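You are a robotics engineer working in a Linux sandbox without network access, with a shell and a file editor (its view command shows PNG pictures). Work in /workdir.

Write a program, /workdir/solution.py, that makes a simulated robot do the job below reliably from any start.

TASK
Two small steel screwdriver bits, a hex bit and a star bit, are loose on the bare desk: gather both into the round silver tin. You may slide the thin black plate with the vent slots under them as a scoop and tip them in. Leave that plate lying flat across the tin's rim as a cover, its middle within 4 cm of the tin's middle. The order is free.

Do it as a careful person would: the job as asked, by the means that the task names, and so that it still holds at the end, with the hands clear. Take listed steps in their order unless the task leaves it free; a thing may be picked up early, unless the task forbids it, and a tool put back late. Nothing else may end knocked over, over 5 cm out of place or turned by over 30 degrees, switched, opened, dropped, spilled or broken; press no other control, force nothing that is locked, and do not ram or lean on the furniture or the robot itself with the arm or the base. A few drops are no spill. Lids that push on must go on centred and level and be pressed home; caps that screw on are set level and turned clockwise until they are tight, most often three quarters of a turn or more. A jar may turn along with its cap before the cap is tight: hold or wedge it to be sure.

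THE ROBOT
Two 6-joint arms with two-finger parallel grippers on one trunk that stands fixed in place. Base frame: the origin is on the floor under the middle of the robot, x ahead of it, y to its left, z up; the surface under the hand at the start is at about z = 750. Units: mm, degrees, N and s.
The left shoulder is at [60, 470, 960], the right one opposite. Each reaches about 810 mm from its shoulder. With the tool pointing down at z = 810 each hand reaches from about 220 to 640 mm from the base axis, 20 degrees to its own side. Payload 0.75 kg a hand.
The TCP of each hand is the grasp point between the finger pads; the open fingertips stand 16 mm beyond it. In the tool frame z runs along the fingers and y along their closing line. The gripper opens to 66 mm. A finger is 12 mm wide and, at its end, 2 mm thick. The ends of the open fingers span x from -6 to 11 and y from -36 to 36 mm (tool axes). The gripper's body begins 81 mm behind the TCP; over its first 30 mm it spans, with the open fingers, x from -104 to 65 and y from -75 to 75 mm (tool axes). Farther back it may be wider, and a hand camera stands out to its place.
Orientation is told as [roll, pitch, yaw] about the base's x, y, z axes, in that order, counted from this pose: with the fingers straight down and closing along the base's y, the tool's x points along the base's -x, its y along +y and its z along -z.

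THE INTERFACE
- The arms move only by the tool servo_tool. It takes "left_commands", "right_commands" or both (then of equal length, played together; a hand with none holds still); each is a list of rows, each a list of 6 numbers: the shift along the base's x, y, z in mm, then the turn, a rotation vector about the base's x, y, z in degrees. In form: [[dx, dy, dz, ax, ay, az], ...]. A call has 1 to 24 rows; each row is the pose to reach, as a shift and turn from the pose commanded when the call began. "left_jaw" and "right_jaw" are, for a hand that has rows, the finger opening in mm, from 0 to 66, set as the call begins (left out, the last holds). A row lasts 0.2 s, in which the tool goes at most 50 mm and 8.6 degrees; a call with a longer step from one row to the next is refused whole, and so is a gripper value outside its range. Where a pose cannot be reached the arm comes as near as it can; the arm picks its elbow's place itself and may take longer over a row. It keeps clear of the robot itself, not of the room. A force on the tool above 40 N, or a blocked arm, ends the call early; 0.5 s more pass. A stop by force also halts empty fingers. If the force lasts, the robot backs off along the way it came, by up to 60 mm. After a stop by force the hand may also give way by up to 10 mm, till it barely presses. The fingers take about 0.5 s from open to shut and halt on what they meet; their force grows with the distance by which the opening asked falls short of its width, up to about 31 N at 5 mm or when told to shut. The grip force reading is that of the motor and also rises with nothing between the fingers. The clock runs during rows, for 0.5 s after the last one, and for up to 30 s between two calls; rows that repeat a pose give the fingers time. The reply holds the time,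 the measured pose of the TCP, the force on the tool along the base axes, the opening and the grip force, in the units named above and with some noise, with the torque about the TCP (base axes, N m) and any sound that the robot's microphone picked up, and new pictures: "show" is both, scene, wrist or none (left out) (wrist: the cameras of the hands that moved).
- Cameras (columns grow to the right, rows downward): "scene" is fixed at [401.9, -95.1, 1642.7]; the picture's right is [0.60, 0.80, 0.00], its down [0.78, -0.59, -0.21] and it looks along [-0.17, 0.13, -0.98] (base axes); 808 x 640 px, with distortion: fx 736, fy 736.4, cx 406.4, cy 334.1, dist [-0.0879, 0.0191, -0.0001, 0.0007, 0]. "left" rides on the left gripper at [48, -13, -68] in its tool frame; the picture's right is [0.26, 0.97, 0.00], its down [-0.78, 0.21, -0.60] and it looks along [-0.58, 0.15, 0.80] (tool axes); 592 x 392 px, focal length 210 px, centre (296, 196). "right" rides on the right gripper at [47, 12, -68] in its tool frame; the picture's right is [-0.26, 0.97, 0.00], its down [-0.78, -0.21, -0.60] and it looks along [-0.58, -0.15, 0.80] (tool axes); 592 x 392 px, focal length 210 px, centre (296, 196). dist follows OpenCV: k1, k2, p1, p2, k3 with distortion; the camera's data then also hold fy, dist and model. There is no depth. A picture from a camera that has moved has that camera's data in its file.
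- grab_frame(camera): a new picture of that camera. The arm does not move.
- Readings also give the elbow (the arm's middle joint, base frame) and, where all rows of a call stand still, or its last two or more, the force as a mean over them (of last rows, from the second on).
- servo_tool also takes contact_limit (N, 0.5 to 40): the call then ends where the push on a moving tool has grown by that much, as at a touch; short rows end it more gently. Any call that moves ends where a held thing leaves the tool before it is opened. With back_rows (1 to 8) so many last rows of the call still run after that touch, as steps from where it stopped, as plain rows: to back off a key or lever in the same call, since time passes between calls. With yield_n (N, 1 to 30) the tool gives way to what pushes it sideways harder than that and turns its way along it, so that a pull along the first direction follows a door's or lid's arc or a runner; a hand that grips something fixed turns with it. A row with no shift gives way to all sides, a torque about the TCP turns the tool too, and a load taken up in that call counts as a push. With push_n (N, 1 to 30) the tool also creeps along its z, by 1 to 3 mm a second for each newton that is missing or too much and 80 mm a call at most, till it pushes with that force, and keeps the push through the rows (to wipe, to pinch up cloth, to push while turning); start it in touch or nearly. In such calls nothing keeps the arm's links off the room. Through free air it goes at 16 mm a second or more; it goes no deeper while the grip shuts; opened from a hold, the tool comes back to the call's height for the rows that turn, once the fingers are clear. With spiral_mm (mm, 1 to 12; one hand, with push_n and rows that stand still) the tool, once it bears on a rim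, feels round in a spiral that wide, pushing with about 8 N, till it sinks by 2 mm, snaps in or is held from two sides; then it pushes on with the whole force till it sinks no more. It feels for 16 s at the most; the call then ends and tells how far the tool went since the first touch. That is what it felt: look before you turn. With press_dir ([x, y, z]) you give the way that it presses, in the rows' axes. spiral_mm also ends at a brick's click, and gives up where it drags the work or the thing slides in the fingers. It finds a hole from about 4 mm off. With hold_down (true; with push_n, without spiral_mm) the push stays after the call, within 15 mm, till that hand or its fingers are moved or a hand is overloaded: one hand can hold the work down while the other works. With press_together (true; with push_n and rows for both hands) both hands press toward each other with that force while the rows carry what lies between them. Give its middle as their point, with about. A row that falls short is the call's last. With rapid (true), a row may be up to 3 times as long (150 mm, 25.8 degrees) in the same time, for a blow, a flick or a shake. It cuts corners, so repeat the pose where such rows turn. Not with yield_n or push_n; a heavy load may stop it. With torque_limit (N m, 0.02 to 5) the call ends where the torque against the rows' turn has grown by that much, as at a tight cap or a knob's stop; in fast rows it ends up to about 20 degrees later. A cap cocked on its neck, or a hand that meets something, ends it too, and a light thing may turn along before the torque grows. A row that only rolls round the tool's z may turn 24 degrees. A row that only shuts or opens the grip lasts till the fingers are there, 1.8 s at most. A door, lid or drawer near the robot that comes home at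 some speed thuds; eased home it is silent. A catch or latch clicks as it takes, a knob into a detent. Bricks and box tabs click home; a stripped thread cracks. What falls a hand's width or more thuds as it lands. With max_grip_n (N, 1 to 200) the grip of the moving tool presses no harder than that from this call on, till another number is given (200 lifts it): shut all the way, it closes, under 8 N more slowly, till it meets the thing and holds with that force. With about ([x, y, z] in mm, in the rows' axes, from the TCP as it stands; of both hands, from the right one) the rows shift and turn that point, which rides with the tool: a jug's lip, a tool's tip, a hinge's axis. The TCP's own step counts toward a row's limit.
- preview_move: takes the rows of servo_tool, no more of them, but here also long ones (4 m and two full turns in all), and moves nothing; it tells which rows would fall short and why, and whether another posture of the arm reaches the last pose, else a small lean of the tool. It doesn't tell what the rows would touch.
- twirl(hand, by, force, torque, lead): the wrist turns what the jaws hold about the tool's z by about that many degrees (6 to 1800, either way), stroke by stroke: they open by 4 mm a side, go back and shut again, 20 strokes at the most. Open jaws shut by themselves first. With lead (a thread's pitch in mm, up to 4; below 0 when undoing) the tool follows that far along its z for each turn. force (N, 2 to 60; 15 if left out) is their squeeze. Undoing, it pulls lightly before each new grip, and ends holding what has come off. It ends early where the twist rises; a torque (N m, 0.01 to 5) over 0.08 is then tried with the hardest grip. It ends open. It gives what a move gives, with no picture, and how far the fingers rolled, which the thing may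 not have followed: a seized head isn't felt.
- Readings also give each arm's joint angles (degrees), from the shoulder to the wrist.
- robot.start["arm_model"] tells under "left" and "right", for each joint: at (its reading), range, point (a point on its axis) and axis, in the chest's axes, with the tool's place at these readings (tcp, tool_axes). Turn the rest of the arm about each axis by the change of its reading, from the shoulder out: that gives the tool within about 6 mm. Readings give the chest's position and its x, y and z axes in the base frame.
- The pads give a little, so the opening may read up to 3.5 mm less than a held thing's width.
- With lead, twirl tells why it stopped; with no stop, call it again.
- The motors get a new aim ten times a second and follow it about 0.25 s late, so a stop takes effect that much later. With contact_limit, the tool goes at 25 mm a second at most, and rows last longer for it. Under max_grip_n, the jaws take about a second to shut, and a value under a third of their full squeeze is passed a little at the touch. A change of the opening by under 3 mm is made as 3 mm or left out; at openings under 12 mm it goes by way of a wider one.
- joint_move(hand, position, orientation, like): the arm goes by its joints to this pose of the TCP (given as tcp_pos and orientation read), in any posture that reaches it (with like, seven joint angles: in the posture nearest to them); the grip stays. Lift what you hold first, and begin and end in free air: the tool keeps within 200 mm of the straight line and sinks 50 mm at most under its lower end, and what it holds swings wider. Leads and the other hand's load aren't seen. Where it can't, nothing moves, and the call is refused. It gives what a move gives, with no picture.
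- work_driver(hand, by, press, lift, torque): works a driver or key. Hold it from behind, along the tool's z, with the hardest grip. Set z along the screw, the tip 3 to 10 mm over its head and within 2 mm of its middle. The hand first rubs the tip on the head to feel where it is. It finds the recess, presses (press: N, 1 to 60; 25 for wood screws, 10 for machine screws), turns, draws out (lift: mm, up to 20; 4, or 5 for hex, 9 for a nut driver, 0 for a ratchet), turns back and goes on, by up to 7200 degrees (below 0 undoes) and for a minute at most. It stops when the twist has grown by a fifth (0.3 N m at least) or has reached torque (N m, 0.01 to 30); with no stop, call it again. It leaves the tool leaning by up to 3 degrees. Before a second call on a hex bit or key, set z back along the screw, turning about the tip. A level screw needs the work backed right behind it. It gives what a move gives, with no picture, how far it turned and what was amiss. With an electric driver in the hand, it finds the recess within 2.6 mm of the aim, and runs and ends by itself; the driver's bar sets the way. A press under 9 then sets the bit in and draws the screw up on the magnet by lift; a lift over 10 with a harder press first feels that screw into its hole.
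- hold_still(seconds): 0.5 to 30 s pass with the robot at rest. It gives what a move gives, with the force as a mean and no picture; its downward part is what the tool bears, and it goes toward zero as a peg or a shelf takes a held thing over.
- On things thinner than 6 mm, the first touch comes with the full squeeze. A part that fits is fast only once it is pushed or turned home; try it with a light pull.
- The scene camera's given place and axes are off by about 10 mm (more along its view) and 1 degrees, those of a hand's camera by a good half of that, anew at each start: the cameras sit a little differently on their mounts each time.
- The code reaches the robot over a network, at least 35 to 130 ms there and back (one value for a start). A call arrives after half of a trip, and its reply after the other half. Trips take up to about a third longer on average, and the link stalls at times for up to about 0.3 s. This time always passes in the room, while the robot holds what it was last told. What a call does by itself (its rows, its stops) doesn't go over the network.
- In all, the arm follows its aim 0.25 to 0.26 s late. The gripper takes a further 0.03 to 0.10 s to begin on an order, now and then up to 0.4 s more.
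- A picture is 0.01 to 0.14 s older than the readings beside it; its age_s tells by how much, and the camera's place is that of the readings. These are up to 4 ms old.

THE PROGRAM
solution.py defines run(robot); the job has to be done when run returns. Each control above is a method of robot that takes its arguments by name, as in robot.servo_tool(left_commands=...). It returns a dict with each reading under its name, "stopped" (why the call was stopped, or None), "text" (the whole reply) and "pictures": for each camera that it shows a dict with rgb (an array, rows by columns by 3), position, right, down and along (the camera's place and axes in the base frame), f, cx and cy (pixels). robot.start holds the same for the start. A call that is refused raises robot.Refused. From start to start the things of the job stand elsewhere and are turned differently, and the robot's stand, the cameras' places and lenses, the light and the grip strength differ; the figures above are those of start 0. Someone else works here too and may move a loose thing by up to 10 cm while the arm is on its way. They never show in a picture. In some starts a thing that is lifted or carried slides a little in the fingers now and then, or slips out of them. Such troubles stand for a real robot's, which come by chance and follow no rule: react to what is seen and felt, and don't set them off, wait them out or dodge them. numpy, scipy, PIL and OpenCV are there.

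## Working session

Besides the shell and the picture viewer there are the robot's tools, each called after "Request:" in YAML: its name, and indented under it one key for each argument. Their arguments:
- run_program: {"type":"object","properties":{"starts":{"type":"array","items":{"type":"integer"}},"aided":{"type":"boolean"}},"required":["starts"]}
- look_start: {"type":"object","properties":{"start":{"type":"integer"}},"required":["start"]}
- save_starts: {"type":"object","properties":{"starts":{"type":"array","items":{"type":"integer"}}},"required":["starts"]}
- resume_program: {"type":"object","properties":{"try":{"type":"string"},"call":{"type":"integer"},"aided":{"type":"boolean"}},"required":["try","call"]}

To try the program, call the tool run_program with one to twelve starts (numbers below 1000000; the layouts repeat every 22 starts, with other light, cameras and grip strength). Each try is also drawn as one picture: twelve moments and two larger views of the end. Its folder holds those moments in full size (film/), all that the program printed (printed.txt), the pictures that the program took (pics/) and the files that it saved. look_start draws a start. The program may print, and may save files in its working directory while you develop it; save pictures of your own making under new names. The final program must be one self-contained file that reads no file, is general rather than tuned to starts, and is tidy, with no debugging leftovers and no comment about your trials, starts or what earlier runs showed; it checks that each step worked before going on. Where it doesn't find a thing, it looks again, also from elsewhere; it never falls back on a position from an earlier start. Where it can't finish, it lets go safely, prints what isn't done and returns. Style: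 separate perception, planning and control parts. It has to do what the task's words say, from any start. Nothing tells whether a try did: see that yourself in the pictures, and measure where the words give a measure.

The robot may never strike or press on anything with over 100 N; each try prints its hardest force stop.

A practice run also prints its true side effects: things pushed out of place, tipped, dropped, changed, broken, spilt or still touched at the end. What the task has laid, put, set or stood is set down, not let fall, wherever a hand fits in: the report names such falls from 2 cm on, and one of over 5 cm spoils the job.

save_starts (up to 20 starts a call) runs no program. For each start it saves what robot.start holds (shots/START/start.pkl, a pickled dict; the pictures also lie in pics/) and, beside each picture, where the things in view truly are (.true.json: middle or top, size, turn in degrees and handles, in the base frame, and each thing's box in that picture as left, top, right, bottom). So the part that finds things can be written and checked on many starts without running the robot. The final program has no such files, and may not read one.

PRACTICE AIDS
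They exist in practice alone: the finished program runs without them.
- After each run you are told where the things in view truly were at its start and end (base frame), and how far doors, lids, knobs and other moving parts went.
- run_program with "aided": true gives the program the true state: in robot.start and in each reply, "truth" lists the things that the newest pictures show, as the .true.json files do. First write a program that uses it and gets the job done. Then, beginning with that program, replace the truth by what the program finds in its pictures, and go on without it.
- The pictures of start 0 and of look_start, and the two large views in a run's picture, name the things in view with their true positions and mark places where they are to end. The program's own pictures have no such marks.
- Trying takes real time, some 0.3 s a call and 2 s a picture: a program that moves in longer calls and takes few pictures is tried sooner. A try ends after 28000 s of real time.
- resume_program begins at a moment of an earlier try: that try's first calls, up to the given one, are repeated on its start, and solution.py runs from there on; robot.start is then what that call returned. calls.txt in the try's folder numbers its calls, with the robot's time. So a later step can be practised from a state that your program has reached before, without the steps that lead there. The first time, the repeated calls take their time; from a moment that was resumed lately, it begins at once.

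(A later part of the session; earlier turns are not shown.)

```bash
cd /workdir && wc -l src/* && cat src/a_head.py src/b_per.py | head -520
```

```text
  124 src/a_head.py
  603 src/b_per.py
  216 src/c_plan.py
  217 src/d_ctl.py
  367 src/e_job.py
 1527 total
"""Gather two screwdriver bits into the tin and lay the vented plate on its rim.

The bits are pinched off the desk one by one and set down inside the tin. The plate is pinched
by its long edges, with both fingertips levelled on the desk by the hand camera.

The arms' readings are some millimetres and degrees off, so all fine work is done in the frame
of the working arm's own readings: its camera is located from the outline of its fingers, and
things are measured with that camera just before they are touched.

Units: mm, degrees, N.
"""
from copy import copy
from dataclasses import dataclass
from itertools import chain, product

import cv2
import numpy as np
from scipy.ndimage import map_coordinates
from scipy.optimize import least_squares
from scipy.spatial.transform import Rotation

# ======================================================================================
# The things and the robot
# ======================================================================================

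DESK_Z = 750.0
WORK_AREA = (np.array([220.0, -380.0]), np.array([680.0, 420.0]))
BIT_COUNT = 2
BIT_LENGTH, BIT_WIDTH = 28.0, 4.0
PLATE_LENGTH, PLATE_WIDTH, PLATE_THICKNESS = 100.0, 54.0, 1.5
PLATE_SIDES = np.array([[0, 1, 0], [0, -1, 0], [1, 0, 0], [-1, 0, 0]], float)     # two flanks, two ends
TIN_RADIUS, TIN_HEIGHT = 43.0, 27.0
CLUTTER_HEIGHT = 35.0    # taken for all other things near the work

UP = np.array([0.0, 0.0, 1.0])
TOOL_DOWN = np.diag([-1.0, 1.0, -1.0])
JAW_OPEN = 66.0
# Outline of a finger in tool axes, y counted outward from its gripping face:
# the outer edge on the camera's side, the end, and the edge away from the camera.
FINGER_EDGES = np.array([[[8.2, 2.23, 16.0], [13.06, 12.6, -8.0]],
                         [[8.2, -0.07, 16.1], [-1.5, -0.13, 14.68]],
                         [[-1.4, -0.01, 14.68], [-21.37, 5.5, -40.0]]])
TIP_CORNERS = np.array([[8.2, 0.0, 16.1], [-1.5, 0.0, 14.7]])


# ======================================================================================
# Geometry
# ======================================================================================

def turn(vector):
    """Rotation matrix of a rotation vector."""
    return Rotation.from_rotvec(np.asarray(vector, float), degrees=True).as_matrix()


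def turn_vector(matrix):
    return Rotation.from_matrix(matrix).as_rotvec(degrees=True)


def unit(vector):
    return vector / np.linalg.norm(vector, axis=-1, keepdims=True)


def heading(vector):
    return float(np.degrees(np.arctan2(vector[1], vector[0])))


def angle_between(a, b):
    return float(np.degrees(np.arccos(np.clip(unit(a) @ unit(b), -1.0, 1.0))))


def tilt(pose):
    return angle_between(pose.axes[:, 2], UP)


def flat_distance(a, b):
    return float(np.linalg.norm(a[:2] - b[:2]))


def tool_axes(yaw, pitch=0.0, roll=0.0):
    """Axes of a tool that faces along yaw; a negative pitch swings the fingertips forward."""
    return turn([0, 0, yaw]) @ turn([0, pitch, 0]) @ turn([roll, 0, 0]) @ TOOL_DOWN


@dataclass
class Pose:
    """A place and three axes (the columns of a matrix)."""
    at: np.ndarray
    axes: np.ndarray

    def __matmul__(self, other):
        return Pose(self.to_outer(other.at), self.axes @ other.axes)

    def inverse(self):
        return Pose(-self.at @ self.axes, self.axes.T)

    def to_outer(self, points):
        return self.at + np.asarray(points) @ self.axes.T

    def to_inner(self, points):
        return (np.asarray(points) - self.at) @ self.axes

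    def moved(self, shift, rotation=(0, 0, 0)):
        return Pose(self.at + shift, turn(rotation) @ self.axes)

    def step_to(self, other):
        """Shift and rotation vector that lead to the other pose."""
        return np.r_[other.at - self.at, turn_vector(other.axes @ self.axes.T)]


def lying(x, y, z, yaw=0.0):
    return Pose(np.array([x, y, z], float), turn([0, 0, yaw]))


def pointing(thing, way):
    """A thing's pose, turned end for end if need be so that its x points roughly a given way."""
    return thing if thing.axes[:2, 0] @ way[:2] >= 0 else thing @ lying(0, 0, 0, 180)


def on_both_fingers(points, opening):
    """Points given for one finger, placed on both (tool axes)."""
    outward = np.asarray(points, float) + [0.0, opening / 2, 0.0]
    return np.concatenate([outward * [1, -1, 1], outward])


# ======================================================================================
# Perception
# ======================================================================================

def camera_pose(picture):
    axes = np.array([picture["right"], picture["down"], picture["along"]], float).T
    return Pose(np.array(picture["position"], float), Rotation.from_matrix(axes).as_matrix())


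class View:
    """A picture with its camera; for a hand camera also with what the fingers hide."""

    def __init__(self, picture, pose=None):
        self.rgb = np.asarray(picture["rgb"], np.float32)
        self.pose = pose or camera_pose(picture)
        self.focal = np.array([picture["f"], picture.get("fy", picture["f"])])
        self.centre = np.array([picture["cx"], picture["cy"]]) - 0.5
        self.distortion = np.asarray(picture.get("dist", np.zeros(5)), float)
        self.open = np.zeros(self.rgb.shape[:2], np.uint8)
        self.open[2:-2, 2:-2] = 1

    def project(self, points):
        local = self.pose.to_inner(points)
        depth = np.maximum(local[..., 2], 1.0)
        x, y = np.clip(local[..., 0] / depth, -9, 9), np.clip(local[..., 1] / depth, -9, 9)
        if self.distortion.any():
            k1, k2, p1, p2, k3 = self.distortion
            r2 = np.minimum(x * x + y * y, 1.0)
            gain = 1 + r2 * (k1 + r2 * (k2 + r2 * k3))
            x, y = (x * gain + 2 * p1 * x * y + p2 * (r2 + 2 * x * x),
                    y * gain + 2 * p2 * x * y + p1 * (r2 + 2 * y * y))
        return np.stack([x, y], -1) * self.focal + self.centre

    def without(self, points):
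        """The same view with the convex hull of some points hidden."""
        other, hull = copy(self), cv2.convexHull(np.round(self.project(points)).astype(np.int32))
        other.open = cv2.polylines(cv2.fillConvexPoly(self.open.copy(), hull, 0), [hull], True, 0, 6)
        return other

    def without_fingers(self, tool, opening):
        body = np.r_[FINGER_EDGES.reshape(-1, 3), [[22, 45, -22], [10, 80, -40], [-45, 8, -62]]]
        first, second = np.split(tool.to_outer(on_both_fingers(body, opening)), 2)
        return self.without(first).without(second)

    def shows(self, pixels):
        return sample(self.open, pixels, order=0, mode="constant") > 0


def sample(image, pixels, order=1, mode="nearest"):
    return map_coordinates(image, [pixels[..., 1], pixels[..., 0]], order=order, mode=mode)


def warmth(rgb):
    """High on wood, even in glare or shade; low on the plate, even where it shines."""
    return rgb[..., 0] - 0.5 * rgb[..., 2]


def yellowness(rgb):
    return (rgb[..., 0] - rgb[..., 2]) / (rgb.sum(-1) + 40.0)


def woodiness(rgb):
    """As warmth, but as high in deep shade as in full light."""
    return np.minimum(warmth(rgb) + 400 * np.maximum(yellowness(rgb) - 0.1, 0), 125)


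def ramp(value, low, high):
    return np.clip((value - low) / (high - low), 0.0, 1.0)


def find_steps(image, pixels, normals, reach):
    """The strongest rise along each normal: its place and the levels before and after it."""
    offsets = np.arange(-reach - 3, reach + 3.01, 0.5)
    profile = sample(image, pixels[:, None] + normals[:, None] * offsets[:, None])
    peak = np.argmax((profile[:, 4:] - profile[:, :-4])[:, 4:-4], axis=1) + 6
    window = np.take_along_axis(profile, peak[:, None] + np.arange(-6, 7), axis=1)
    low, high = window[:, :2].mean(1), window[:, -2:].mean(1)
    share = np.clip((high[:, None] - window) / np.maximum(high - low, 1e-3)[:, None], -0.2, 1.2)
    place = offsets[peak] + 0.5 * (share.sum(1) - 6.5)
    return pixels + normals * place[:, None], low, high


@dataclass
class Outline:
    """Points on a thing's edges, with the direction along the edge and the one out of it."""
    points: np.ndarray
    along: np.ndarray
    outward: np.ndarray

    def in_view(self, view, pose):
        """The points' pixels and the outward normals of the edges in the picture."""
        pixels, ahead, out = (view.project(pose.to_outer(self.points + step))
                              for step in (0.0, 0.5 * self.along, 0.5 * self.outward))
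        normals = unit((ahead - pixels)[:, ::-1] * [1, -1] + 1e-9)
        return pixels, normals * np.sign(((out - pixels) * normals).sum(1))[:, None]


@dataclass
class Fit:
    pose: Pose
    seen: np.ndarray      # outline points that the picture could show
    matched: np.ndarray   # outline points that lie on an edge in the picture

    @property
    def share(self):
        return self.matched.sum() / max(self.seen.sum(), 1)


def place_outline(view, image, outline, poses, shifts, width, rise):
    """Of all poses with all shifts, the one that has most of the outline on a full rise of the image."""
    scores = []
    for pose in poses:
        inner, outer = (view.project(pose.to_outer(outline.points + way * outline.outward) + shifts[:, None])
                        for way in (-width / 2, width / 2))
        steps = np.clip(sample(image, outer) - sample(image, inner), -rise / 3, rise)
        scores.append((steps * view.shows(outer)).sum(1))
    pose, shift = np.unravel_index(np.argmax(scores), np.shape(scores))
    return poses[pose].moved(shifts[shift])


def level_shifts(most, step):
    steps = np.arange(-most, most + 0.1, step)
    return np.array(list(product(steps, steps, [0.0])))


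def fit_outline(view, image, outline, start, is_edge, reaches, spread, slack=1.0):
    """Move a pose till its outline lies on the edges in the image.

    reaches: how far (pixels) each round looks; spread: how far the pose may stray (6 values);
    slack: the distance (pixels) within which an edge counts as matched.
    """
    change = np.zeros(7)      # shift, turn, and a little bleed of the bright side over all edges
    spread = np.r_[spread, 1.5]

    def place(change):
        return outline.in_view(view, start.moved(change[:3], change[3:6]))

    for reach in reaches:
        pixels, normals = place(change)
        edges, low, high = find_steps(image, pixels, normals, reach)
        seen = view.shows(pixels)
        good = seen & view.shows(edges) & is_edge(low, high)
        if good.sum() < 12:
            return None

        def misfit(change):
            pixels, normals = place(change)
            return ((edges - pixels) * normals).sum(1)[good] - 0.7 * np.tanh(change[6])

        scale = max(reach / 5, 0.35 * slack)
        change = least_squares(lambda c: np.r_[misfit(c), scale * c / spread], change,
                               loss="cauchy", f_scale=scale, max_nfev=30).x
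    matched = good.copy()
    matched[good] = np.abs(misfit(change)) < slack
    return Fit(start.moved(change[:3], change[3:6]), seen, matched)


# ---- The hand camera's place on the gripper ------------------------------------------

def finger_outline(opening):
    """Outline of both fingers, and the number of the edge that each point lies on."""
    spans = [(0.06, 1.0, 20), (0.2, 0.8, 10), (0.06, 0.9, 24)] * 2
    outwards = [[1, 0, 0], [0, 0, 1], [-1, 0, 0]] * 2
    points, along, outward, edge = [], [], [], []
    for number, (a, b) in enumerate(on_both_fingers(FINGER_EDGES, opening)):
        for share in np.linspace(*spans[number]):
            points.append(a + share * (b - a))
            along.append(unit(b - a))
            outward.append(outwards[number] if number % 3 == 0 else [0, 1 if number < 3 else -1, 0])
            edge.append(number)
    return Outline(np.array(points), np.array(along), np.array(outward, float)), np.array(edge)


def locate_camera(picture, nominal, opening):
    """The camera's pose in tool axes from the fingers' outline; None if that is unclear."""
    view = View(picture, nominal)
    grey = view.rgb.mean(2)
    outline, edge = finger_outline(opening)
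    _, normals = outline.in_view(view, lying(0, 0, 0))
    shifts = np.array(list(product(np.arange(-18, 19, 2.0), np.arange(-14, 15, 2.0),
                                   np.arange(-24, 25, 2.0))))
    pixels = view.project(outline.points + shifts[:, None])
    inside, outside = sample(grey, pixels - 4 * normals), sample(grey, pixels + 4 * normals)
    score = (np.clip(outside - inside, -20, 40) - np.clip(inside - 90, 0, 30)) @ (1.0 + (edge % 3 == 1))
    fit = fit_outline(view, grey, outline, lying(*shifts[np.argmax(score)]),
                      lambda low, high: (high - low > 22) & (low < 100), (8, 4, 2),
                      [20, 20, 20, 1, 1, 1], slack=0.6)
    if fit is None or (np.bincount(edge[fit.matched]) >= 6).sum() < 5 or fit.share < 0.7:
        return None
    return fit.pose.inverse() @ nominal


# ---- Top views, in which things have their true size ---------------------------------

class TopView:
    """A picture redrawn on a level plane; rows run along y and columns along x."""

    def __init__(self, view, z, step, near=None, radius=None):
        low, high = WORK_AREA if near is None else (near[:2] - radius, near[:2] + radius)
        self.origin, self.step = low, step
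        x, y = np.meshgrid(np.arange(low[0], high[0], step), np.arange(low[1], high[1], step))
        self.points = np.stack([x, y, np.full_like(x, z)], -1)
        self.pixels = view.project(self.points).astype(np.float32)
        rays = self.points - view.pose.at
        steep = -rays[..., 2] > 0.38 * np.linalg.norm(rays, axis=-1)
        self.rgb = cv2.remap(view.rgb, self.pixels, None, cv2.INTER_LINEAR)
        self.seen = (view.shows(self.pixels) & steep).astype(np.float32)

    def point(self, row, column):
        return self.points[row, column]

    def cells(self, points):
        return (np.asarray(points)[..., :2] - self.origin) / self.step

    def distances(self, point):
        return np.linalg.norm(self.points[..., :2] - point[:2], axis=-1)

    def filled(self):
        """The picture with hidden cells filled in from the seen ones near them."""
        near = cv2.blur(self.rgb * self.seen[..., None], (25, 25))
        near /= cv2.blur(self.seen, (25, 25))[..., None] + 1e-6
        return np.where(self.seen[..., None] > 0, self.rgb, near.clip(0, 255))

    def shifted(self, image, shift):
        """The image's values at some distance (x, y) from each cell."""
        matrix = np.c_[np.eye(2), -shift / self.step]
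        return cv2.warpAffine(image, matrix, image.shape[1::-1], borderMode=cv2.BORDER_REPLICATE)

    def kernel_grid(self, radius, yaw=0.0):
        """Coordinates along and across a direction, for the cells of a filter kernel."""
        count = int(np.ceil(radius / self.step))
        x, y = np.meshgrid(*[np.arange(-count, count + 1) * self.step] * 2)
        c, s = np.cos(np.radians(yaw)), np.sin(np.radians(yaw))
        return c * x + s * y, c * y - s * x

    def average(self, image, kernel, unseen=None):
        """Mean of an image under a kernel; hidden cells count as the value unseen."""
        kernel = kernel.astype(np.float32) / kernel.sum()
        filled = np.where(self.seen > 0, image - unseen, 0).astype(np.float32)
        return cv2.filter2D(filled, -1, kernel, borderType=cv2.BORDER_CONSTANT) + unseen

    def peaks(self, score, least, apart, count):
        """Rows and columns of the best separate maxima of a score."""
        score, found = score.copy(), []
        while len(found) < count and score.max() > least:
            row, column = np.unravel_index(np.argmax(score), score.shape)
            found.append((row, column))
            cv2.circle(score, (int(column), int(row)), int(apart / self.step), float(least), -1)
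        return found

    def wood(self):
        """How much each cell looks like bare desk, 0 to 1."""
        rgb = cv2.GaussianBlur(self.rgb, (0, 0), 0.7)
        red, green = rgb[..., 0], rgb[..., 1]
        glare = ramp(red, 110, 200)
        return (ramp(yellowness(rgb) + 0.06 * glare, 0.10, 0.16) * ramp(red, 45, 75)
                * ramp(green / (red + 1), 0.55, 0.64))


@dataclass
class Sighting:
    pose: Pose
    score: float


# ---- The bits ------------------------------------------------------------------------

def find_bits(view, desk_z=DESK_Z, near=None, radius=None):
    """Short steel-coloured bars with bare desk all round them, the clearest first."""
    top = TopView(view, desk_z + BIT_WIDTH / 2, 1.0, near, radius)
    ground = cv2.medianBlur(top.filled().astype(np.uint8), 21).astype(np.float32)
    gain = (top.rgb[..., 0] + 1) / (ground[..., 0] + 1)
    steel = (top.rgb[..., 2] - ground[..., 2] * np.minimum(gain, 1.1)) / (ground[..., 0] + 10)
    bare = (ramp(np.abs(yellowness(top.rgb) - yellowness(ground)), 0.10, 0.05)
            * ramp(gain, 0.4, 0.6) * ramp(top.rgb[..., 1] / (top.rgb[..., 0] + 1), 0.55, 0.64)
            * ramp(yellowness(ground), 0.03, 0.06) * ramp(ground[..., 0], 45, 70))
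    steel = np.clip(steel, -0.1, 0.4) * ramp(gain, 0.45, 0.7)
    best, best_yaw = np.zeros(gain.shape, np.float32), np.zeros(gain.shape)
    for yaw in np.arange(0, 180, 10.0):
        along, across = top.kernel_grid(24, yaw)
        core = ramp(np.abs(across), 2.2, 1.0)
        halves = [top.average(steel, core * (np.abs(along - s * 7) < 6.5), 0.0) for s in (-1, 1)]
        bands = [(np.abs(along - s * 20) < 2.5) & (np.abs(across) < 3) for s in (-1, 1)]
        bands += [(np.abs(across - s * 6) < 1.6) & (np.abs(along) < 18) for s in (-1, 1)]
        around = np.min([top.average(bare, band, 0.6) for band in bands], axis=0)
        score = (np.minimum(*halves) + 0.25 * np.maximum(*halves)) * ramp(around, 0.45, 0.85)
        best_yaw[score > best] = yaw
        best = np.maximum(best, score).astype(np.float32)
    found = []
    for row, column in top.peaks(best, 0.06, 8, 12):
        pose = centre_on_bar(top, steel, lying(*top.point(row, column), best_yaw[row, column]))
        if (pose is not None and stands_alone(view, pose, best[row, column])
                and all(flat_distance(pose.at, other.pose.at) > 6 for other in found)):
            found.append(Sighting(pose, float(best[row, column])))
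    return found


def nearest_bit(view, desk_z, near, radius):
    """The pose of the clearest bit within some distance of a point, from a close view."""
    found = [bit for bit in find_bits(view, desk_z, near, radius + 30) if flat_distance(bit.pose.at, near) < radius]
    return found[0].pose if found and found[0].score > 0.12 else None


def centre_on_bar(top, steel, guess):
    """Middle and direction of a bar, with x toward its thick end; None if no bit has its size."""
    along, across = np.meshgrid(np.arange(-22, 22.1, 0.5), np.arange(-4.5, 4.6, 0.5))
    for _ in range(3):
        patch = sample(steel * top.seen, top.cells(guess.to_outer(np.stack([along, across, 0 * along], -1))))
        weight = np.clip(patch - 0.25 * patch.max(), 0, None)
        girth = weight.sum(0)
        solid = np.flatnonzero(girth > 0.12 * girth.max())
        if len(solid) < 20:
            return None
        first, last = along[0, solid[0]], along[0, solid[-1]]
        slope, offset = np.polyfit(along.ravel(), across.ravel(), 1, w=np.sqrt(weight.ravel()))
        middle = (first + last) / 2
        guess = guess @ lying(middle, offset + slope * middle, 0, np.degrees(np.arctan(slope)))
    if not 0.72 < (last - first) / BIT_LENGTH < 1.3:
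        return None
    thick_ahead = (weight * (along - middle)).sum() > 0
    return guess if thick_ahead else guess @ lying(0, 0, 0, 180)


def stands_alone(view, bar, score):
    """Whether a bar is no part of a larger thing; a very clear one may have something at one side."""
    along, across = np.meshgrid(np.arange(-21, 21.1, 0.5), np.arange(-8, 8.1, 0.5))
    pixels = view.project(bar.to_outer(np.stack([along, across, 0 * along], -1)))
    yellow, seen = sample(yellowness(view.rgb), pixels), view.shows(pixels)
    zones = [(np.abs(along - 7 * end) < 7) & (side * across > 4.5) for end in (-1, 1) for side in (-1, 1)]
    zones += [(end * along > 17.5) & (np.abs(across) < 4) for end in (-1, 1)]
    core = np.median(yellow[(np.abs(along) < 12) & (np.abs(across) < 1.1)])
    steps = sorted(np.percentile(yellow[zone & seen], 25) - core for zone in zones if (zone & seen).sum() > 5)
    return len(steps) > 2 and (steps[0] > max(0.43 * steps[-1], 0.03) or (score > 0.28 and steps[2] > 0.12))


# ---- The tin -------------------------------------------------------------------------

def rim_outline():
    angles = np.radians(np.arange(0, 360, 3))
    outward = np.stack([np.cos(angles), np.sin(angles), 0 * angles], -1)
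    return Outline(TIN_RADIUS * outward, np.cross(UP, outward), outward)


def rim_points(rim):
    return rim.at + rim_outline().points


def roundness(top, radius):
    """How much of a circle round each cell runs along edges in the picture."""
    dy, dx = np.gradient(np.log(top.rgb + 20), axis=(0, 1))
    straight, slanted, strength = (cv2.blur(part.mean(2), (3, 3))
                                   for part in (dx * dx - dy * dy, 2 * dx * dy, dx * dx + dy * dy))
    weight = cv2.erode(top.seen, np.ones((5, 5))) / (strength + 0.0036)
    x, y = top.kernel_grid(radius + 4)
    ring, angle = np.abs(np.hypot(x, y) - radius) < 2.5, np.arctan2(y, x)
    return sum(cv2.filter2D(part * weight, -1, wave(2 * angle) * ring / ring.sum(), borderType=cv2.BORDER_CONSTANT)
               for part, wave in ((straight, np.cos), (slanted, np.sin)))


def find_tin(view, desk_z=DESK_Z, near=None, radius=None):
    """A pale grey disc with a round rim and mostly desk about it; the pose is that of the rim."""
    top = TopView(view, desk_z + TIN_HEIGHT, 2.0, near, radius)
    x, y = top.kernel_grid(TIN_RADIUS + 12)
    ring = np.hypot(x, y) - TIN_RADIUS
    colourless = ramp(np.abs(yellowness(top.rgb)), 0.16, 0.08)
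    score = (ramp(top.average(colourless, ring < -5, 0.85), 0.6, 1.0)
             * ramp(top.average(top.wood(), np.abs(ring - 7) < 4, 0.55), 0.1, 0.8)
             * ramp(top.average(top.rgb.mean(2), ring < -12, 70.0), 45, 85)
             * ramp(roundness(top, TIN_RADIUS - 1), 0.17, 0.6))
    found = [Sighting(lying(*top.point(row, column)), float(score[row, column]))
             for row, column in top.peaks(score, 0.1, 40, 1)]
    return found[0] if found else None


def fit_rim(view, guess):
    """The rim's middle in three dimensions, from a close view and a guess that may be 2 cm off."""
    yellow, outline = cv2.GaussianBlur(yellowness(view.rgb), (0, 0), 0.7), rim_outline()
    start = place_outline(view, yellow, outline, [guess.moved(up * UP) for up in (-4, 0, 4)],
                          level_shifts(21, 1.5), 3.0, 0.09)
    fit = fit_outline(view, yellow, outline, start, lambda low, high: (high - low > 0.04) & (low < 0.16),
                      (4, 3), [20, 20, 4, 1.5, 1.5, 0.01], slack=2.0)
    if fit is None or abs(fit.pose.at[2] - guess.at[2]) > 15 or tilt(fit.pose) > 9:
        return None
    return fit if fit.matched.sum() >= 22 and fit.share > 0.55 else None


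def measure_tin(view, desk_z, near):
    """The pose of the tin's rim from a close view, wherever near a point the tin stands."""
    found = find_tin(view, desk_z, near, 150)
    for guess in ([found.pose] if found else []) + [lying(*near[:2], desk_z + TIN_HEIGHT)]:
        fit = fit_rim(view, guess)
        if fit is not None:
            return lying(*fit.pose.at)
    return None
```

```bash
cd /workdir && sed -n 520,960p solution.py
```

```text
def tin_has_left(view, rim):
    """Whether bare desk shows through what can be seen of the tin's opening."""
    top = TopView(view, rim.at[2], 1.0, rim.at, TIN_RADIUS)
    opening = (top.distances(rim.at) < TIN_RADIUS - 2) & (top.seen > 0)
    return top.wood()[opening].sum() > 0.5 * opening.sum() + 20


def count_bits_in_tin(view, rim):
    """The number of bars of a bit's size that are warmer in tone than the tin's floor."""
    top = TopView(view, rim.at[2] - TIN_HEIGHT + 3, 0.5, rim.at, TIN_RADIUS)
    floor = cv2.medianBlur(top.filled().astype(np.uint8), 31).astype(np.float32)
    tint = np.clip((yellowness(top.rgb) - yellowness(floor)) / 0.03, -1, 1)
    contrast = ramp(np.abs(np.log((top.rgb.sum(-1) + 30) / (floor.sum(-1) + 30))), 0.0, 0.2)
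    steel = 0.6 * tint + 0.4 * contrast
    on_floor = top.distances(rim.at) < TIN_RADIUS - 9

    def bar_score(yaw):
        along, across = top.kernel_grid(16, yaw)
        thirds = []
        for middle in (-8, 0, 8):
            left, core, right = (top.average(steel, (np.abs(along - middle) < 4.5) & (np.abs(across - aside) < 1.1), 0.0)
                                 for aside in (-4, 0, 4))
            thirds.append(core - (left + right) / 2)
        return on_floor * (0.6 * np.min(thirds, axis=0) + 0.4 * np.mean(thirds, axis=0))

    yaws = np.arange(0, 180, 7.5)
    for count in range(BIT_COUNT):
        scores = np.array([bar_score(yaw) for yaw in yaws])
        turned, row, column = np.unravel_index(np.argmax(scores), scores.shape)
        if scores.max() < 0.42:
            return count
        local = np.abs(lying(*top.point(row, column), yaws[turned]).to_inner(top.points))
        steel[(local[..., 0] < BIT_LENGTH / 2 + 4) & (local[..., 1] < BIT_WIDTH / 2 + 1)] = 0.2
    return BIT_COUNT


# ---- The plate -----------------------------------------------------------------------

def plate_outline(spacing=2.0, sides=range(4)):
    """Outline of the plate's top face (x along it), and the side that each point lies on."""
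    half = np.array([PLATE_LENGTH, PLATE_WIDTH, 0.0]) / 2
    points, along, outward, side = [], [], [], []
    for number in sides:
        out = PLATE_SIDES[number]
        direction = np.cross(UP, out)
        span = np.abs(direction) @ half - 5
        for offset in np.arange(-span, span + 0.1, spacing):
            points.append(out * half + offset * direction)
            along.append(direction)
            outward.append(out)
            side.append(number)
    return Outline(np.array(points), np.array(along), np.array(outward)), np.array(side)


def find_plate(view, z=DESK_Z, near=None, radius=None, least=0.32):
    """A grey rectangle of the plate's size with a sharp step to a warmer tone along three or four sides."""
    top = TopView(view, z + PLATE_THICKNESS, 2.0, near, radius)
    warm, yellow = warmth(top.rgb), yellowness(top.rgb)
    cues = np.dstack([ramp(warm, 125, 85) * ramp(yellow, 0.22, 0.12), top.seen, warm / 35, yellow / 0.14])
    a, b = PLATE_LENGTH / 2, PLATE_WIDTH / 2
    best, best_yaw = np.zeros(warm.shape), np.zeros(warm.shape)
    for yaw in range(0, 180, 5):
        along, across = top.kernel_grid(np.hypot(a, b), yaw)
        end, flank = turn([0, 0, yaw])[:2, :2].T
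        sides = []
        for step, line in ((5 * end, (np.abs(along - a + 1) < 1.2) & (np.abs(across) < b - 3)),
                           (4 * flank, (np.abs(across - b) < 1.2) & (np.abs(along) < a - 6))):
            pair = top.shifted(cues, -step), top.shifted(cues, step)
            for way in (1, -1):
                inner, outer = pair[::way]
                rise = np.maximum(outer[..., 2] - inner[..., 2], outer[..., 3] - inner[..., 3])
                rise = np.where(inner[..., 1] * outer[..., 1] > 0.99, inner[..., 0] * np.clip(rise, -0.3, 1), 0.4)
                sides.append(top.average(rise, line[::way, ::way], 0.4))
        inside = top.average(cues[..., 0], (np.abs(along) < a - 5) & (np.abs(across) < b - 4), 0.7)
        sides = np.clip(np.sort(sides, axis=0), 0, 1)
        score = ramp(inside, 0.5, 0.95) * (0.5 * sides[0] + 0.5 * sides[1]) * sides[2] * sides[3]
        best_yaw[score > best] = yaw
        best = np.maximum(best, score)
    found = [Sighting(lying(*top.point(row, column), best_yaw[row, column]), float(best[row, column]))
             for row, column in top.peaks(cv2.blur(best.astype(np.float32), (3, 3)), least, 40, 1)]
    return found[0] if found else None


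def fit_plate(view, guess, error=4.0, sides=range(4), least_sides=3, sway=15.0):
    """The full pose of the plate's top face from a close view; error and sway: how far off the guess may be."""
    outline, side = plate_outline(sides=sides)
    facing = ((guess.to_inner(view.pose.at) - outline.points) * outline.outward).sum(1) > 0
    outline.points[facing, 2] -= PLATE_THICKNESS
    scale = view.focal[0] / np.linalg.norm(guess.at - view.pose.at)
    fit = fit_outline(view, warmth(view.rgb), outline, guess,
                      lambda low, high: (high - low > 12) & (low < 125),
                      (round(error * scale) + 2, round(error * scale / 2) + 2, 3, 2),
                      sway * np.array([2, 2, 2, 1, 1, 1]))
    if fit is None:
        return None
    counts = np.bincount(side[fit.matched], minlength=4)
    return fit if (counts >= 5).sum() >= least_sides and counts.sum() >= 40 and fit.share > 0.55 else None


def plate_corners(plate, margin=0.0):
    half = np.array([PLATE_LENGTH / 2 + margin, PLATE_WIDTH / 2 + margin, 0.0])
    return plate.to_outer(half * [[1, 1, 0], [1, -1, 0], [-1, -1, 0], [-1, 1, 0]])


def track_plate(view, guess, rim):
    """As fit_plate, from very close, for a plate that has about kept its tilt but may seem a centimetre off."""
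    propped = is_propped(guess, rim)
    sides = [0, 1] + [end for end in (2, 3) if not propped
                      or flat_distance(guess.to_outer(PLATE_SIDES[end] * PLATE_LENGTH / 2), rim.at) > TIN_RADIUS]
    poses = [guess.moved(up * UP, yaw * UP) for up in range(-6, 7, 2) for yaw in (-1.5, 0, 1.5)]
    placed = place_outline(view, woodiness(view.rgb), plate_outline(5.5, sides)[0], poses,
                           level_shifts(12, 1.5), 2.0, 60.0)

    def swing(fit):
        return angle_between(fit.pose.axes[:, 2], guess.axes[:, 2])

    fits = [fit_plate(view, start, error, sides, 2, 2.5) for start, error in ((guess, 3.0), (placed, 1.0))]
    fits = [fit for fit in fits if fit and swing(fit) < (9 if propped else 5)]
    return max(fits, key=lambda fit: fit.share - 0.02 * swing(fit), default=None)


def leaning_poses(level, desk_z):
    """A level pose tipped in all the ways that the tin could prop up, with one corner on the desk."""
    poses = []
    for roll, pitch in product(range(-36, 37, 12), range(-36, 37, 9)):
        pose = level @ Pose(np.zeros(3), turn([roll, pitch, 0]))
        if 14 < tilt(pose) < 40:
            poses.append(pose.moved(UP * (desk_z + PLATE_THICKNESS - plate_corners(pose)[:, 2].min())))
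    return poses


def is_at_tin(plate, rim):
    """Whether the plate is near enough to the tin to lie on it or against it."""
    return flat_distance(plate.at, rim.at) < TIN_RADIUS + 0.6 * PLATE_LENGTH


def is_propped(plate, rim):
    """Whether the plate is held up over or against the tin."""
    return is_at_tin(plate, rim) and plate.at[2] > rim.at[2] - 0.7 * TIN_HEIGHT


def can_rest(plate, desk_z, rim):
    """Whether the desk or the tin could bear the plate in this pose."""
    lowest = plate_corners(plate)[:, 2].min() - desk_z
    at_tin = is_at_tin(plate, rim)
    return tilt(plate) < (42 if at_tin else 15) and -18 < lowest < 15 + at_tin * TIN_HEIGHT


def guess_plate(view, desk_z, near, rim):
    """Rough poses of the plate as lying on the desk, on the tin and against it."""
    image, outline = woodiness(view.rgb), plate_outline(5.5)[0]
    for height in (0.0, TIN_HEIGHT, 0.6 * TIN_HEIGHT):
        found = find_plate(view, desk_z + height, near, 140, least=0.1)
        if found is None or not can_rest(found.pose, desk_z, rim):
            continue
        for slip in (0, -24, 24) if height else (0,):      # the rim may be taken for an end of the plate
            poses = [found.pose @ lying(slip, 0, 0, yaw) for yaw in range(-10, 11, 5)]
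            if 0 < height < TIN_HEIGHT:
                poses = [pose for level in poses for pose in leaning_poses(level, desk_z)]
            yield place_outline(view, image, outline, poses, level_shifts(12, 3), 5.0, 30.0)


def measure_plate(view, desk_z, near, rim):
    """The pose of the plate from a close view, whether it lies on the desk, on the tin or against it."""
    fits = []
    for guess in guess_plate(view, desk_z, near, rim):
        fit = fit_plate(view, guess) or fit_plate(view.without(rim_points(rim)), guess)
        if fit is None or not can_rest(fit.pose, desk_z, rim) or np.abs(guess.step_to(fit.pose)).max() > 20:
            continue
        fits.append(fit)
        if fit.share > 0.9 and fit.matched.sum() > 90:
            break
    return max(fits, key=lambda fit: fit.matched.sum()).pose if fits else None


# ---- What stands in the fingers' way -------------------------------------------------

def walls(feet, heights):
    """Points at the foot, middle and top of upright walls."""
    return np.concatenate([feet + share * np.reshape(heights, (-1, 1)) * UP for share in (0.0, 0.5, 1.0)])


def tin_wall(rim):
    return walls(rim_points(rim) - TIN_HEIGHT * UP, TIN_HEIGHT)


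def find_obstacles(view, desk_z, near, rim, plate):
    """Points on the sides of the things round a place, but for the plate; the desk's edge has no height."""
    top = TopView(view, desk_z, 2.0, near, 130)
    patch = np.ones((5, 5))
    wood = top.wood() * top.seen > 0.85
    if not wood.any():
        return tin_wall(rim)
    yellow, light = (cue / np.median(cue[wood]) for cue in (yellowness(top.rgb), top.rgb.sum(-1)))
    least_step = 0.18 + 0.25 * ramp(light, 0.9, 1.2)      # glare also pales the desk, but softly
    border = cv2.morphologyEx((yellow < 0.72).astype(np.uint8), cv2.MORPH_OPEN, patch) > 0
    border &= (cv2.dilate(yellow * wood, patch) > yellow + least_step) & (cv2.erode(top.seen, patch) > 0)
    _, pieces, sizes, _ = cv2.connectedComponentsWithStats(border.astype(np.uint8))
    border &= sizes[pieces, cv2.CC_STAT_AREA] >= 14
    border &= top.distances(rim.at) > TIN_RADIUS + 20
    if plate is not None:
        local = np.abs(plate.to_inner(top.points))
        border &= (local[..., 0] > PLATE_LENGTH / 2 + 5) | (local[..., 1] > PLATE_WIDTH / 2 + 5)
    behind_bare_desk = np.maximum.accumulate(cv2.erode(wood * 1.0, np.ones((3, 3))), axis=1) > 0
    return np.r_[walls(top.points[border], CLUTTER_HEIGHT * behind_bare_desk[border]), tin_wall(rim)]


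# ======================================================================================
# Planning
# ======================================================================================

MOST_STRETCH = 0.945     # share of its full span to which an arm is stretched
TRAVEL_HEIGHT = 70.0     # of an empty hand
LOOK_HEIGHT = 55.0       # of the fingertips over what the hand camera is to measure
SEARCH_HEIGHT = 90.0
CARRY_HEIGHT = 43.0      # just over the rim, so that nothing can fall far
RELEASE_HEIGHT = 8.0     # just over what already lies in the tin
SEARCH_PLACES = [(380, 60), (380, 210), (500, 190), (500, 60)]     # on either side
# Lowest corners of the gripper's body and of its camera (tool axes).
BODY_CORNERS = np.array([[x, y, -81.0] for x in (-104, 65) for y in (-75, 75)] + [[60.0, 0.0, -58.0]])


class Kinematics:
    """One arm's joints, from the robot's arm model."""

    def __init__(self, model, chest):
        self.movable = [j for j, axis in enumerate(model["axis"]) if any(axis)]
        self.rest = np.array(model["at"])[self.movable]
        self.points = chest.to_outer(np.array(model["point"])[self.movable])
        self.axes = np.array(model["axis"])[self.movable] @ chest.axes.T
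        self.tcp = chest.to_outer(model["tcp"])
        self.shoulder, elbow, wrist = self.points[[1, 2, 4]]
        self.span = np.linalg.norm(elbow - self.shoulder) + np.linalg.norm(wrist - elbow)
        self.hand_length = np.linalg.norm(self.tcp - wrist)

    def jacobian(self, joints):
        """Shift and turn of the tool for one degree of each joint."""
        frame, axes, points = lying(0, 0, 0), [], []
        for axis, point, angle in zip(self.axes, self.points, joints - self.rest):
            axes.append(frame.axes @ axis)
            points.append(frame.to_outer(point))
            rotation = turn(axis * angle)
            frame = frame @ Pose(point - rotation @ point, rotation)
        levers = frame.to_outer(self.tcp) - np.array(points)
        return np.c_[np.radians(np.cross(axes, levers)), axes].T

    def stretch(self, tool):
        return np.linalg.norm(tool.at - self.hand_length * tool.axes[:, 2] - self.shoulder) / self.span

    def reaches(self, tool, spare=0.0):
        """Whether the arm gets to a pose and to the room above it."""
        return max(self.stretch(tool), self.stretch(tool.moved(55 * UP))) < MOST_STRETCH - spare

    def outward(self, point):
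        """The heading from the shoulder to a point."""
        return heading(point - self.shoulder)

    def facing(self, thing):
        """The thing's pose with its x pointing away from the shoulder."""
        return pointing(thing, thing.at - self.shoulder)


def tips_at(point, axes, depth=BIT_WIDTH):
    """The tool pose that has the middle of the fingertips' lowest few millimetres at a point."""
    corners = TIP_CORNERS @ axes.T
    lowest = corners[:, 2].min()
    weights = np.clip(depth - (corners[:, 2] - lowest), 0.3, None)
    return Pose(point - np.r_[np.average(corners[:, :2], 0, weights), lowest], axes)


def tips_height(tool, opening=0.0):
    """Height of the lowest corner of each fingertip."""
    return tool.to_outer(on_both_fingers(TIP_CORNERS, opening))[:, 2].reshape(2, 2).min(1)


def clears_desk(tool, desk_z):
    """Whether the gripper's body stays above all that lies on the desk."""
    return tool.to_outer(BODY_CORNERS)[:, 2].min() > desk_z + CLUTTER_HEIGHT + 3


def finger_gap(tool, opening, obstacles):
    """The least gap between the tapering fingers and some points; below 0 where they would meet."""
    x, y, z = tool.to_inner(obstacles).T
    back = np.maximum(16 - z, 0)
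    return np.max([np.abs(y) - opening / 2 - 2.2 - 0.48 * back, x - 8.2 - 0.2 * back, -x - 1.5 - 0.36 * back,
                   z - 16], axis=0).min()


@dataclass
class BitGrasp:
    """A pinch across a bit's thick half or, where a finger has no room beside it, by its two ends."""
    by_ends: bool
    pitch: float
    roll: float
    spare: float
    cost: float = 0.0

    @property
    def width(self):
        return BIT_LENGTH if self.by_ends else BIT_WIDTH

    @property
    def opening(self):
        return self.width + self.spare

    def pose(self, kinematics, bit, desk_z):
        """The tool with its lower fingertip on the desk."""
        spot = bit @ (lying(0, 0, 0, 90) if self.by_ends else lying(5, 0, 0))
        axes = tool_axes(heading(kinematics.facing(spot).axes[:, 0]), self.pitch, self.roll)
        tool = tips_at(np.r_[spot.at[:2], desk_z], axes)
        return tool.moved(UP * (desk_z - tips_height(tool, self.opening).min()))


def plan_bit_grasps(kinematics, bit, desk_z, obstacles):
    """The grasps that are in reach; those come first that are upright, wide and clear of all else."""
    pitches = (4, -6, -16, -26, 14, 24)
    grasps = [BitGrasp(False, *way) for way in product(pitches, (0, 5, -5, 10, -10, 15, -15), (16, 12, 9))]
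    grasps += [BitGrasp(True, pitch, 0, 12) for pitch in pitches]
    usable = []
    for grasp in grasps:
        tool = grasp.pose(kinematics, bit, desk_z)
        if kinematics.reaches(tool) and clears_desk(tool, desk_z):
            grasp.cost = (0.15 * abs(grasp.pitch - 4) + 0.03 * abs(grasp.roll) * grasp.opening
                          + 0.3 * (16 - grasp.spare) + 9.0 * grasp.by_ends + 3.0 * kinematics.stretch(tool)
                          + 2.0 * max(0.0, 4 - finger_gap(tool, grasp.opening, obstacles)))
            usable.append(grasp)
    return sorted(usable, key=lambda grasp: grasp.cost)


def over_tin_floor(rim, axes, aside):
    """The tool in the tin, with the fingers well clear of its wall."""
    shift = (aside * axes[:, 1] + 10 * axes[:, 2]) * [1, 1, 0]
    return tips_at(rim.at + shift + (RELEASE_HEIGHT - TIN_HEIGHT) * UP, axes)


def plan_tin_visit(kinematics, rim, axes):
    """Tool axes that reach into the tin: the given ones if they do, else the most upright."""
    options = [axes] + [tool_axes(kinematics.outward(rim.at), pitch) for pitch in range(0, -41, -5)]
    return next((axes for axes in options if kinematics.reaches(over_tin_floor(rim, axes, 0))), None)


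def plan_look(kinematics, mount, point, height):
    """The most upright pose from which the hand camera sees a point just short of the fingertips."""
    for pitch in range(0, -41, -5):
        tool = tips_at(point + height * UP, tool_axes(kinematics.outward(point), pitch))
        camera = tool @ mount
        ray = camera.axes @ [0.0, -0.33, 1.0]
        tool = tool.moved(point - camera.at - ray * (point[2] - camera.at[2]) / ray[2])
        if kinematics.stretch(tool) < MOST_STRETCH:
            break
    return tool


def plan_search(kinematics, mount, desk_z):
    """Poses in reach from which the hand camera sees the arm's own half of the desk."""
    side = np.sign(kinematics.shoulder[1])
    tools = [plan_look(kinematics, mount, np.array([x, side * y, desk_z]), SEARCH_HEIGHT) for x, y in SEARCH_PLACES]
    return [tool for tool in tools if kinematics.stretch(tool) < MOST_STRETCH]


@dataclass
class PlateGrasp:
    """A pinch across the plate's long edges, some way from its middle."""
    pitch: float
    along: float = 0.0
    cost: float = 0.0

    @property
    def grip(self):
        """The tool's pose in the plate's frame, with the fingertips level with its underside."""
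        return tips_at(np.array([self.along, 0, -PLATE_THICKNESS]), tool_axes(0, self.pitch), PLATE_THICKNESS)


def plan_laying(kinematics, plate, rim):
    """The plate on the rim, lengthwise to the way it comes, so that if dropped it slides back that way."""
    outward = kinematics.outward(rim.at)
    way = heading(plate.axes[:, 0] if flat_distance(plate.at, rim.at) < TIN_RADIUS else rim.at - plate.at)
    return lying(*(rim.at + PLATE_THICKNESS * UP), outward + np.clip((way - outward + 90) % 180 - 90, -40, 40))


def plan_plate_grasps(kinematics, plate, rim):
    """The grasps that reach both the plate and the tin; those come first that are upright and central."""
    plate, laid, usable = kinematics.facing(plate), plan_laying(kinematics, plate, rim), []
    for grasp in (PlateGrasp(*way) for way in product(range(5, -41, -5), range(-30, 31, 10))):
        tools = plate @ grasp.grip, laid @ grasp.grip
        if all(kinematics.reaches(tool) and clears_desk(tool, rim.at[2] - TIN_HEIGHT) for tool in tools):
            grasp.cost = (0.2 * abs(grasp.pitch + 10) + 0.4 * abs(grasp.along)
                          + 2.0 * (not all(kinematics.reaches(tool, 0.02) for tool in tools)))
            if is_propped(plate, rim):
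                grasp.cost += 2.0 * max(0.0, 4 - finger_gap(tools[0].moved(-4 * UP), JAW_OPEN, tin_wall(rim)))
            usable.append(grasp)
    return sorted(usable, key=lambda grasp: grasp.cost)


def plan_plate_look(kinematics, plate, rim, height):
    """A pose from which the hand camera sees the whole plate and the desk beside it."""
    z = rim.at[2] if is_at_tin(plate, rim) else plate.at[2]
    level = lying(*plate.at[:2], z, heading(kinematics.facing(plate).axes[:, 0]))
    tools = [level @ lying(-0.4 * height, 0, height) @ PlateGrasp(pitch).grip for pitch in range(-5, -36, -5)]
    return next((tool for tool in tools if kinematics.stretch(tool) < MOST_STRETCH), tools[-1])


def plan_plate_shift(kinematics, plate, grip, obstacles):
    """The shortest slide that leaves room for both fingers beside the plate; None if none is needed."""
    flat = lying(*plate.at[:2], obstacles[:, 2].min() + PLATE_THICKNESS, heading(plate.axes[:, 0]))
    if finger_gap(flat @ grip, JAW_OPEN, obstacles) > 0:
        return None
    costs = {}
    for x, y in product(range(-75, 76, 5), repeat=2):
        moved = flat.moved([x, y, 0])
        if kinematics.reaches(moved @ grip):
            room = (np.abs(moved.to_inner(obstacles)[:, :2]) - [PLATE_LENGTH / 2, PLATE_WIDTH / 2]).max(1).min()
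            lack = max(0.0, 7 - finger_gap(moved @ grip, JAW_OPEN, obstacles)) + 2 * max(0.0, 8 - room)
            costs[x, y] = np.hypot(x, y) + 6 * lack
    best = min(costs, key=costs.get, default=(0, 0))
    return np.array([*best, 0.0]) if any(best) else None


def covers(plate, rim):
    """Whether the plate lies flat on the rim, near its middle."""
    return flat_distance(plate.at, rim.at) < 26 and tilt(plate) < 13 and abs(plate.at[2] - rim.at[2]) < 10


# ======================================================================================
# Control
# ======================================================================================

# Half the band (degrees) that each joint's command crosses before friction lets the joint follow,
# and the least turn for which that is worth doing. The shoulder's band and droop grow with the reach.
JOINT_BAND = np.array([0.09, 1.1, 0.36, 0.17, 0.22, 0.2])
JOINT_STEP = np.array([0.04, 0.08, 0.1, 0.12, 0.12, 0.15])
SHOULDER_DROOP, USUAL_REACH = 1.7, 500.0
MOST_ROWS, LONGEST_ROW = 21, 45.0
LIGHT_TOUCH, FIRM_TOUCH, HARD_TOUCH = 13.0, 17.0, 22.0     # upward forces as read, with the joints' friction
SLIDE_PRESS, SLIDE_LAG = 5.0, 8.0
WIDEST_RELEASE = 60.0    # wider, the fingertips could wedge in the tin


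class StepFailed(Exception):
    """A step did not work; the job looks at the desk again and goes on from what it sees."""
```

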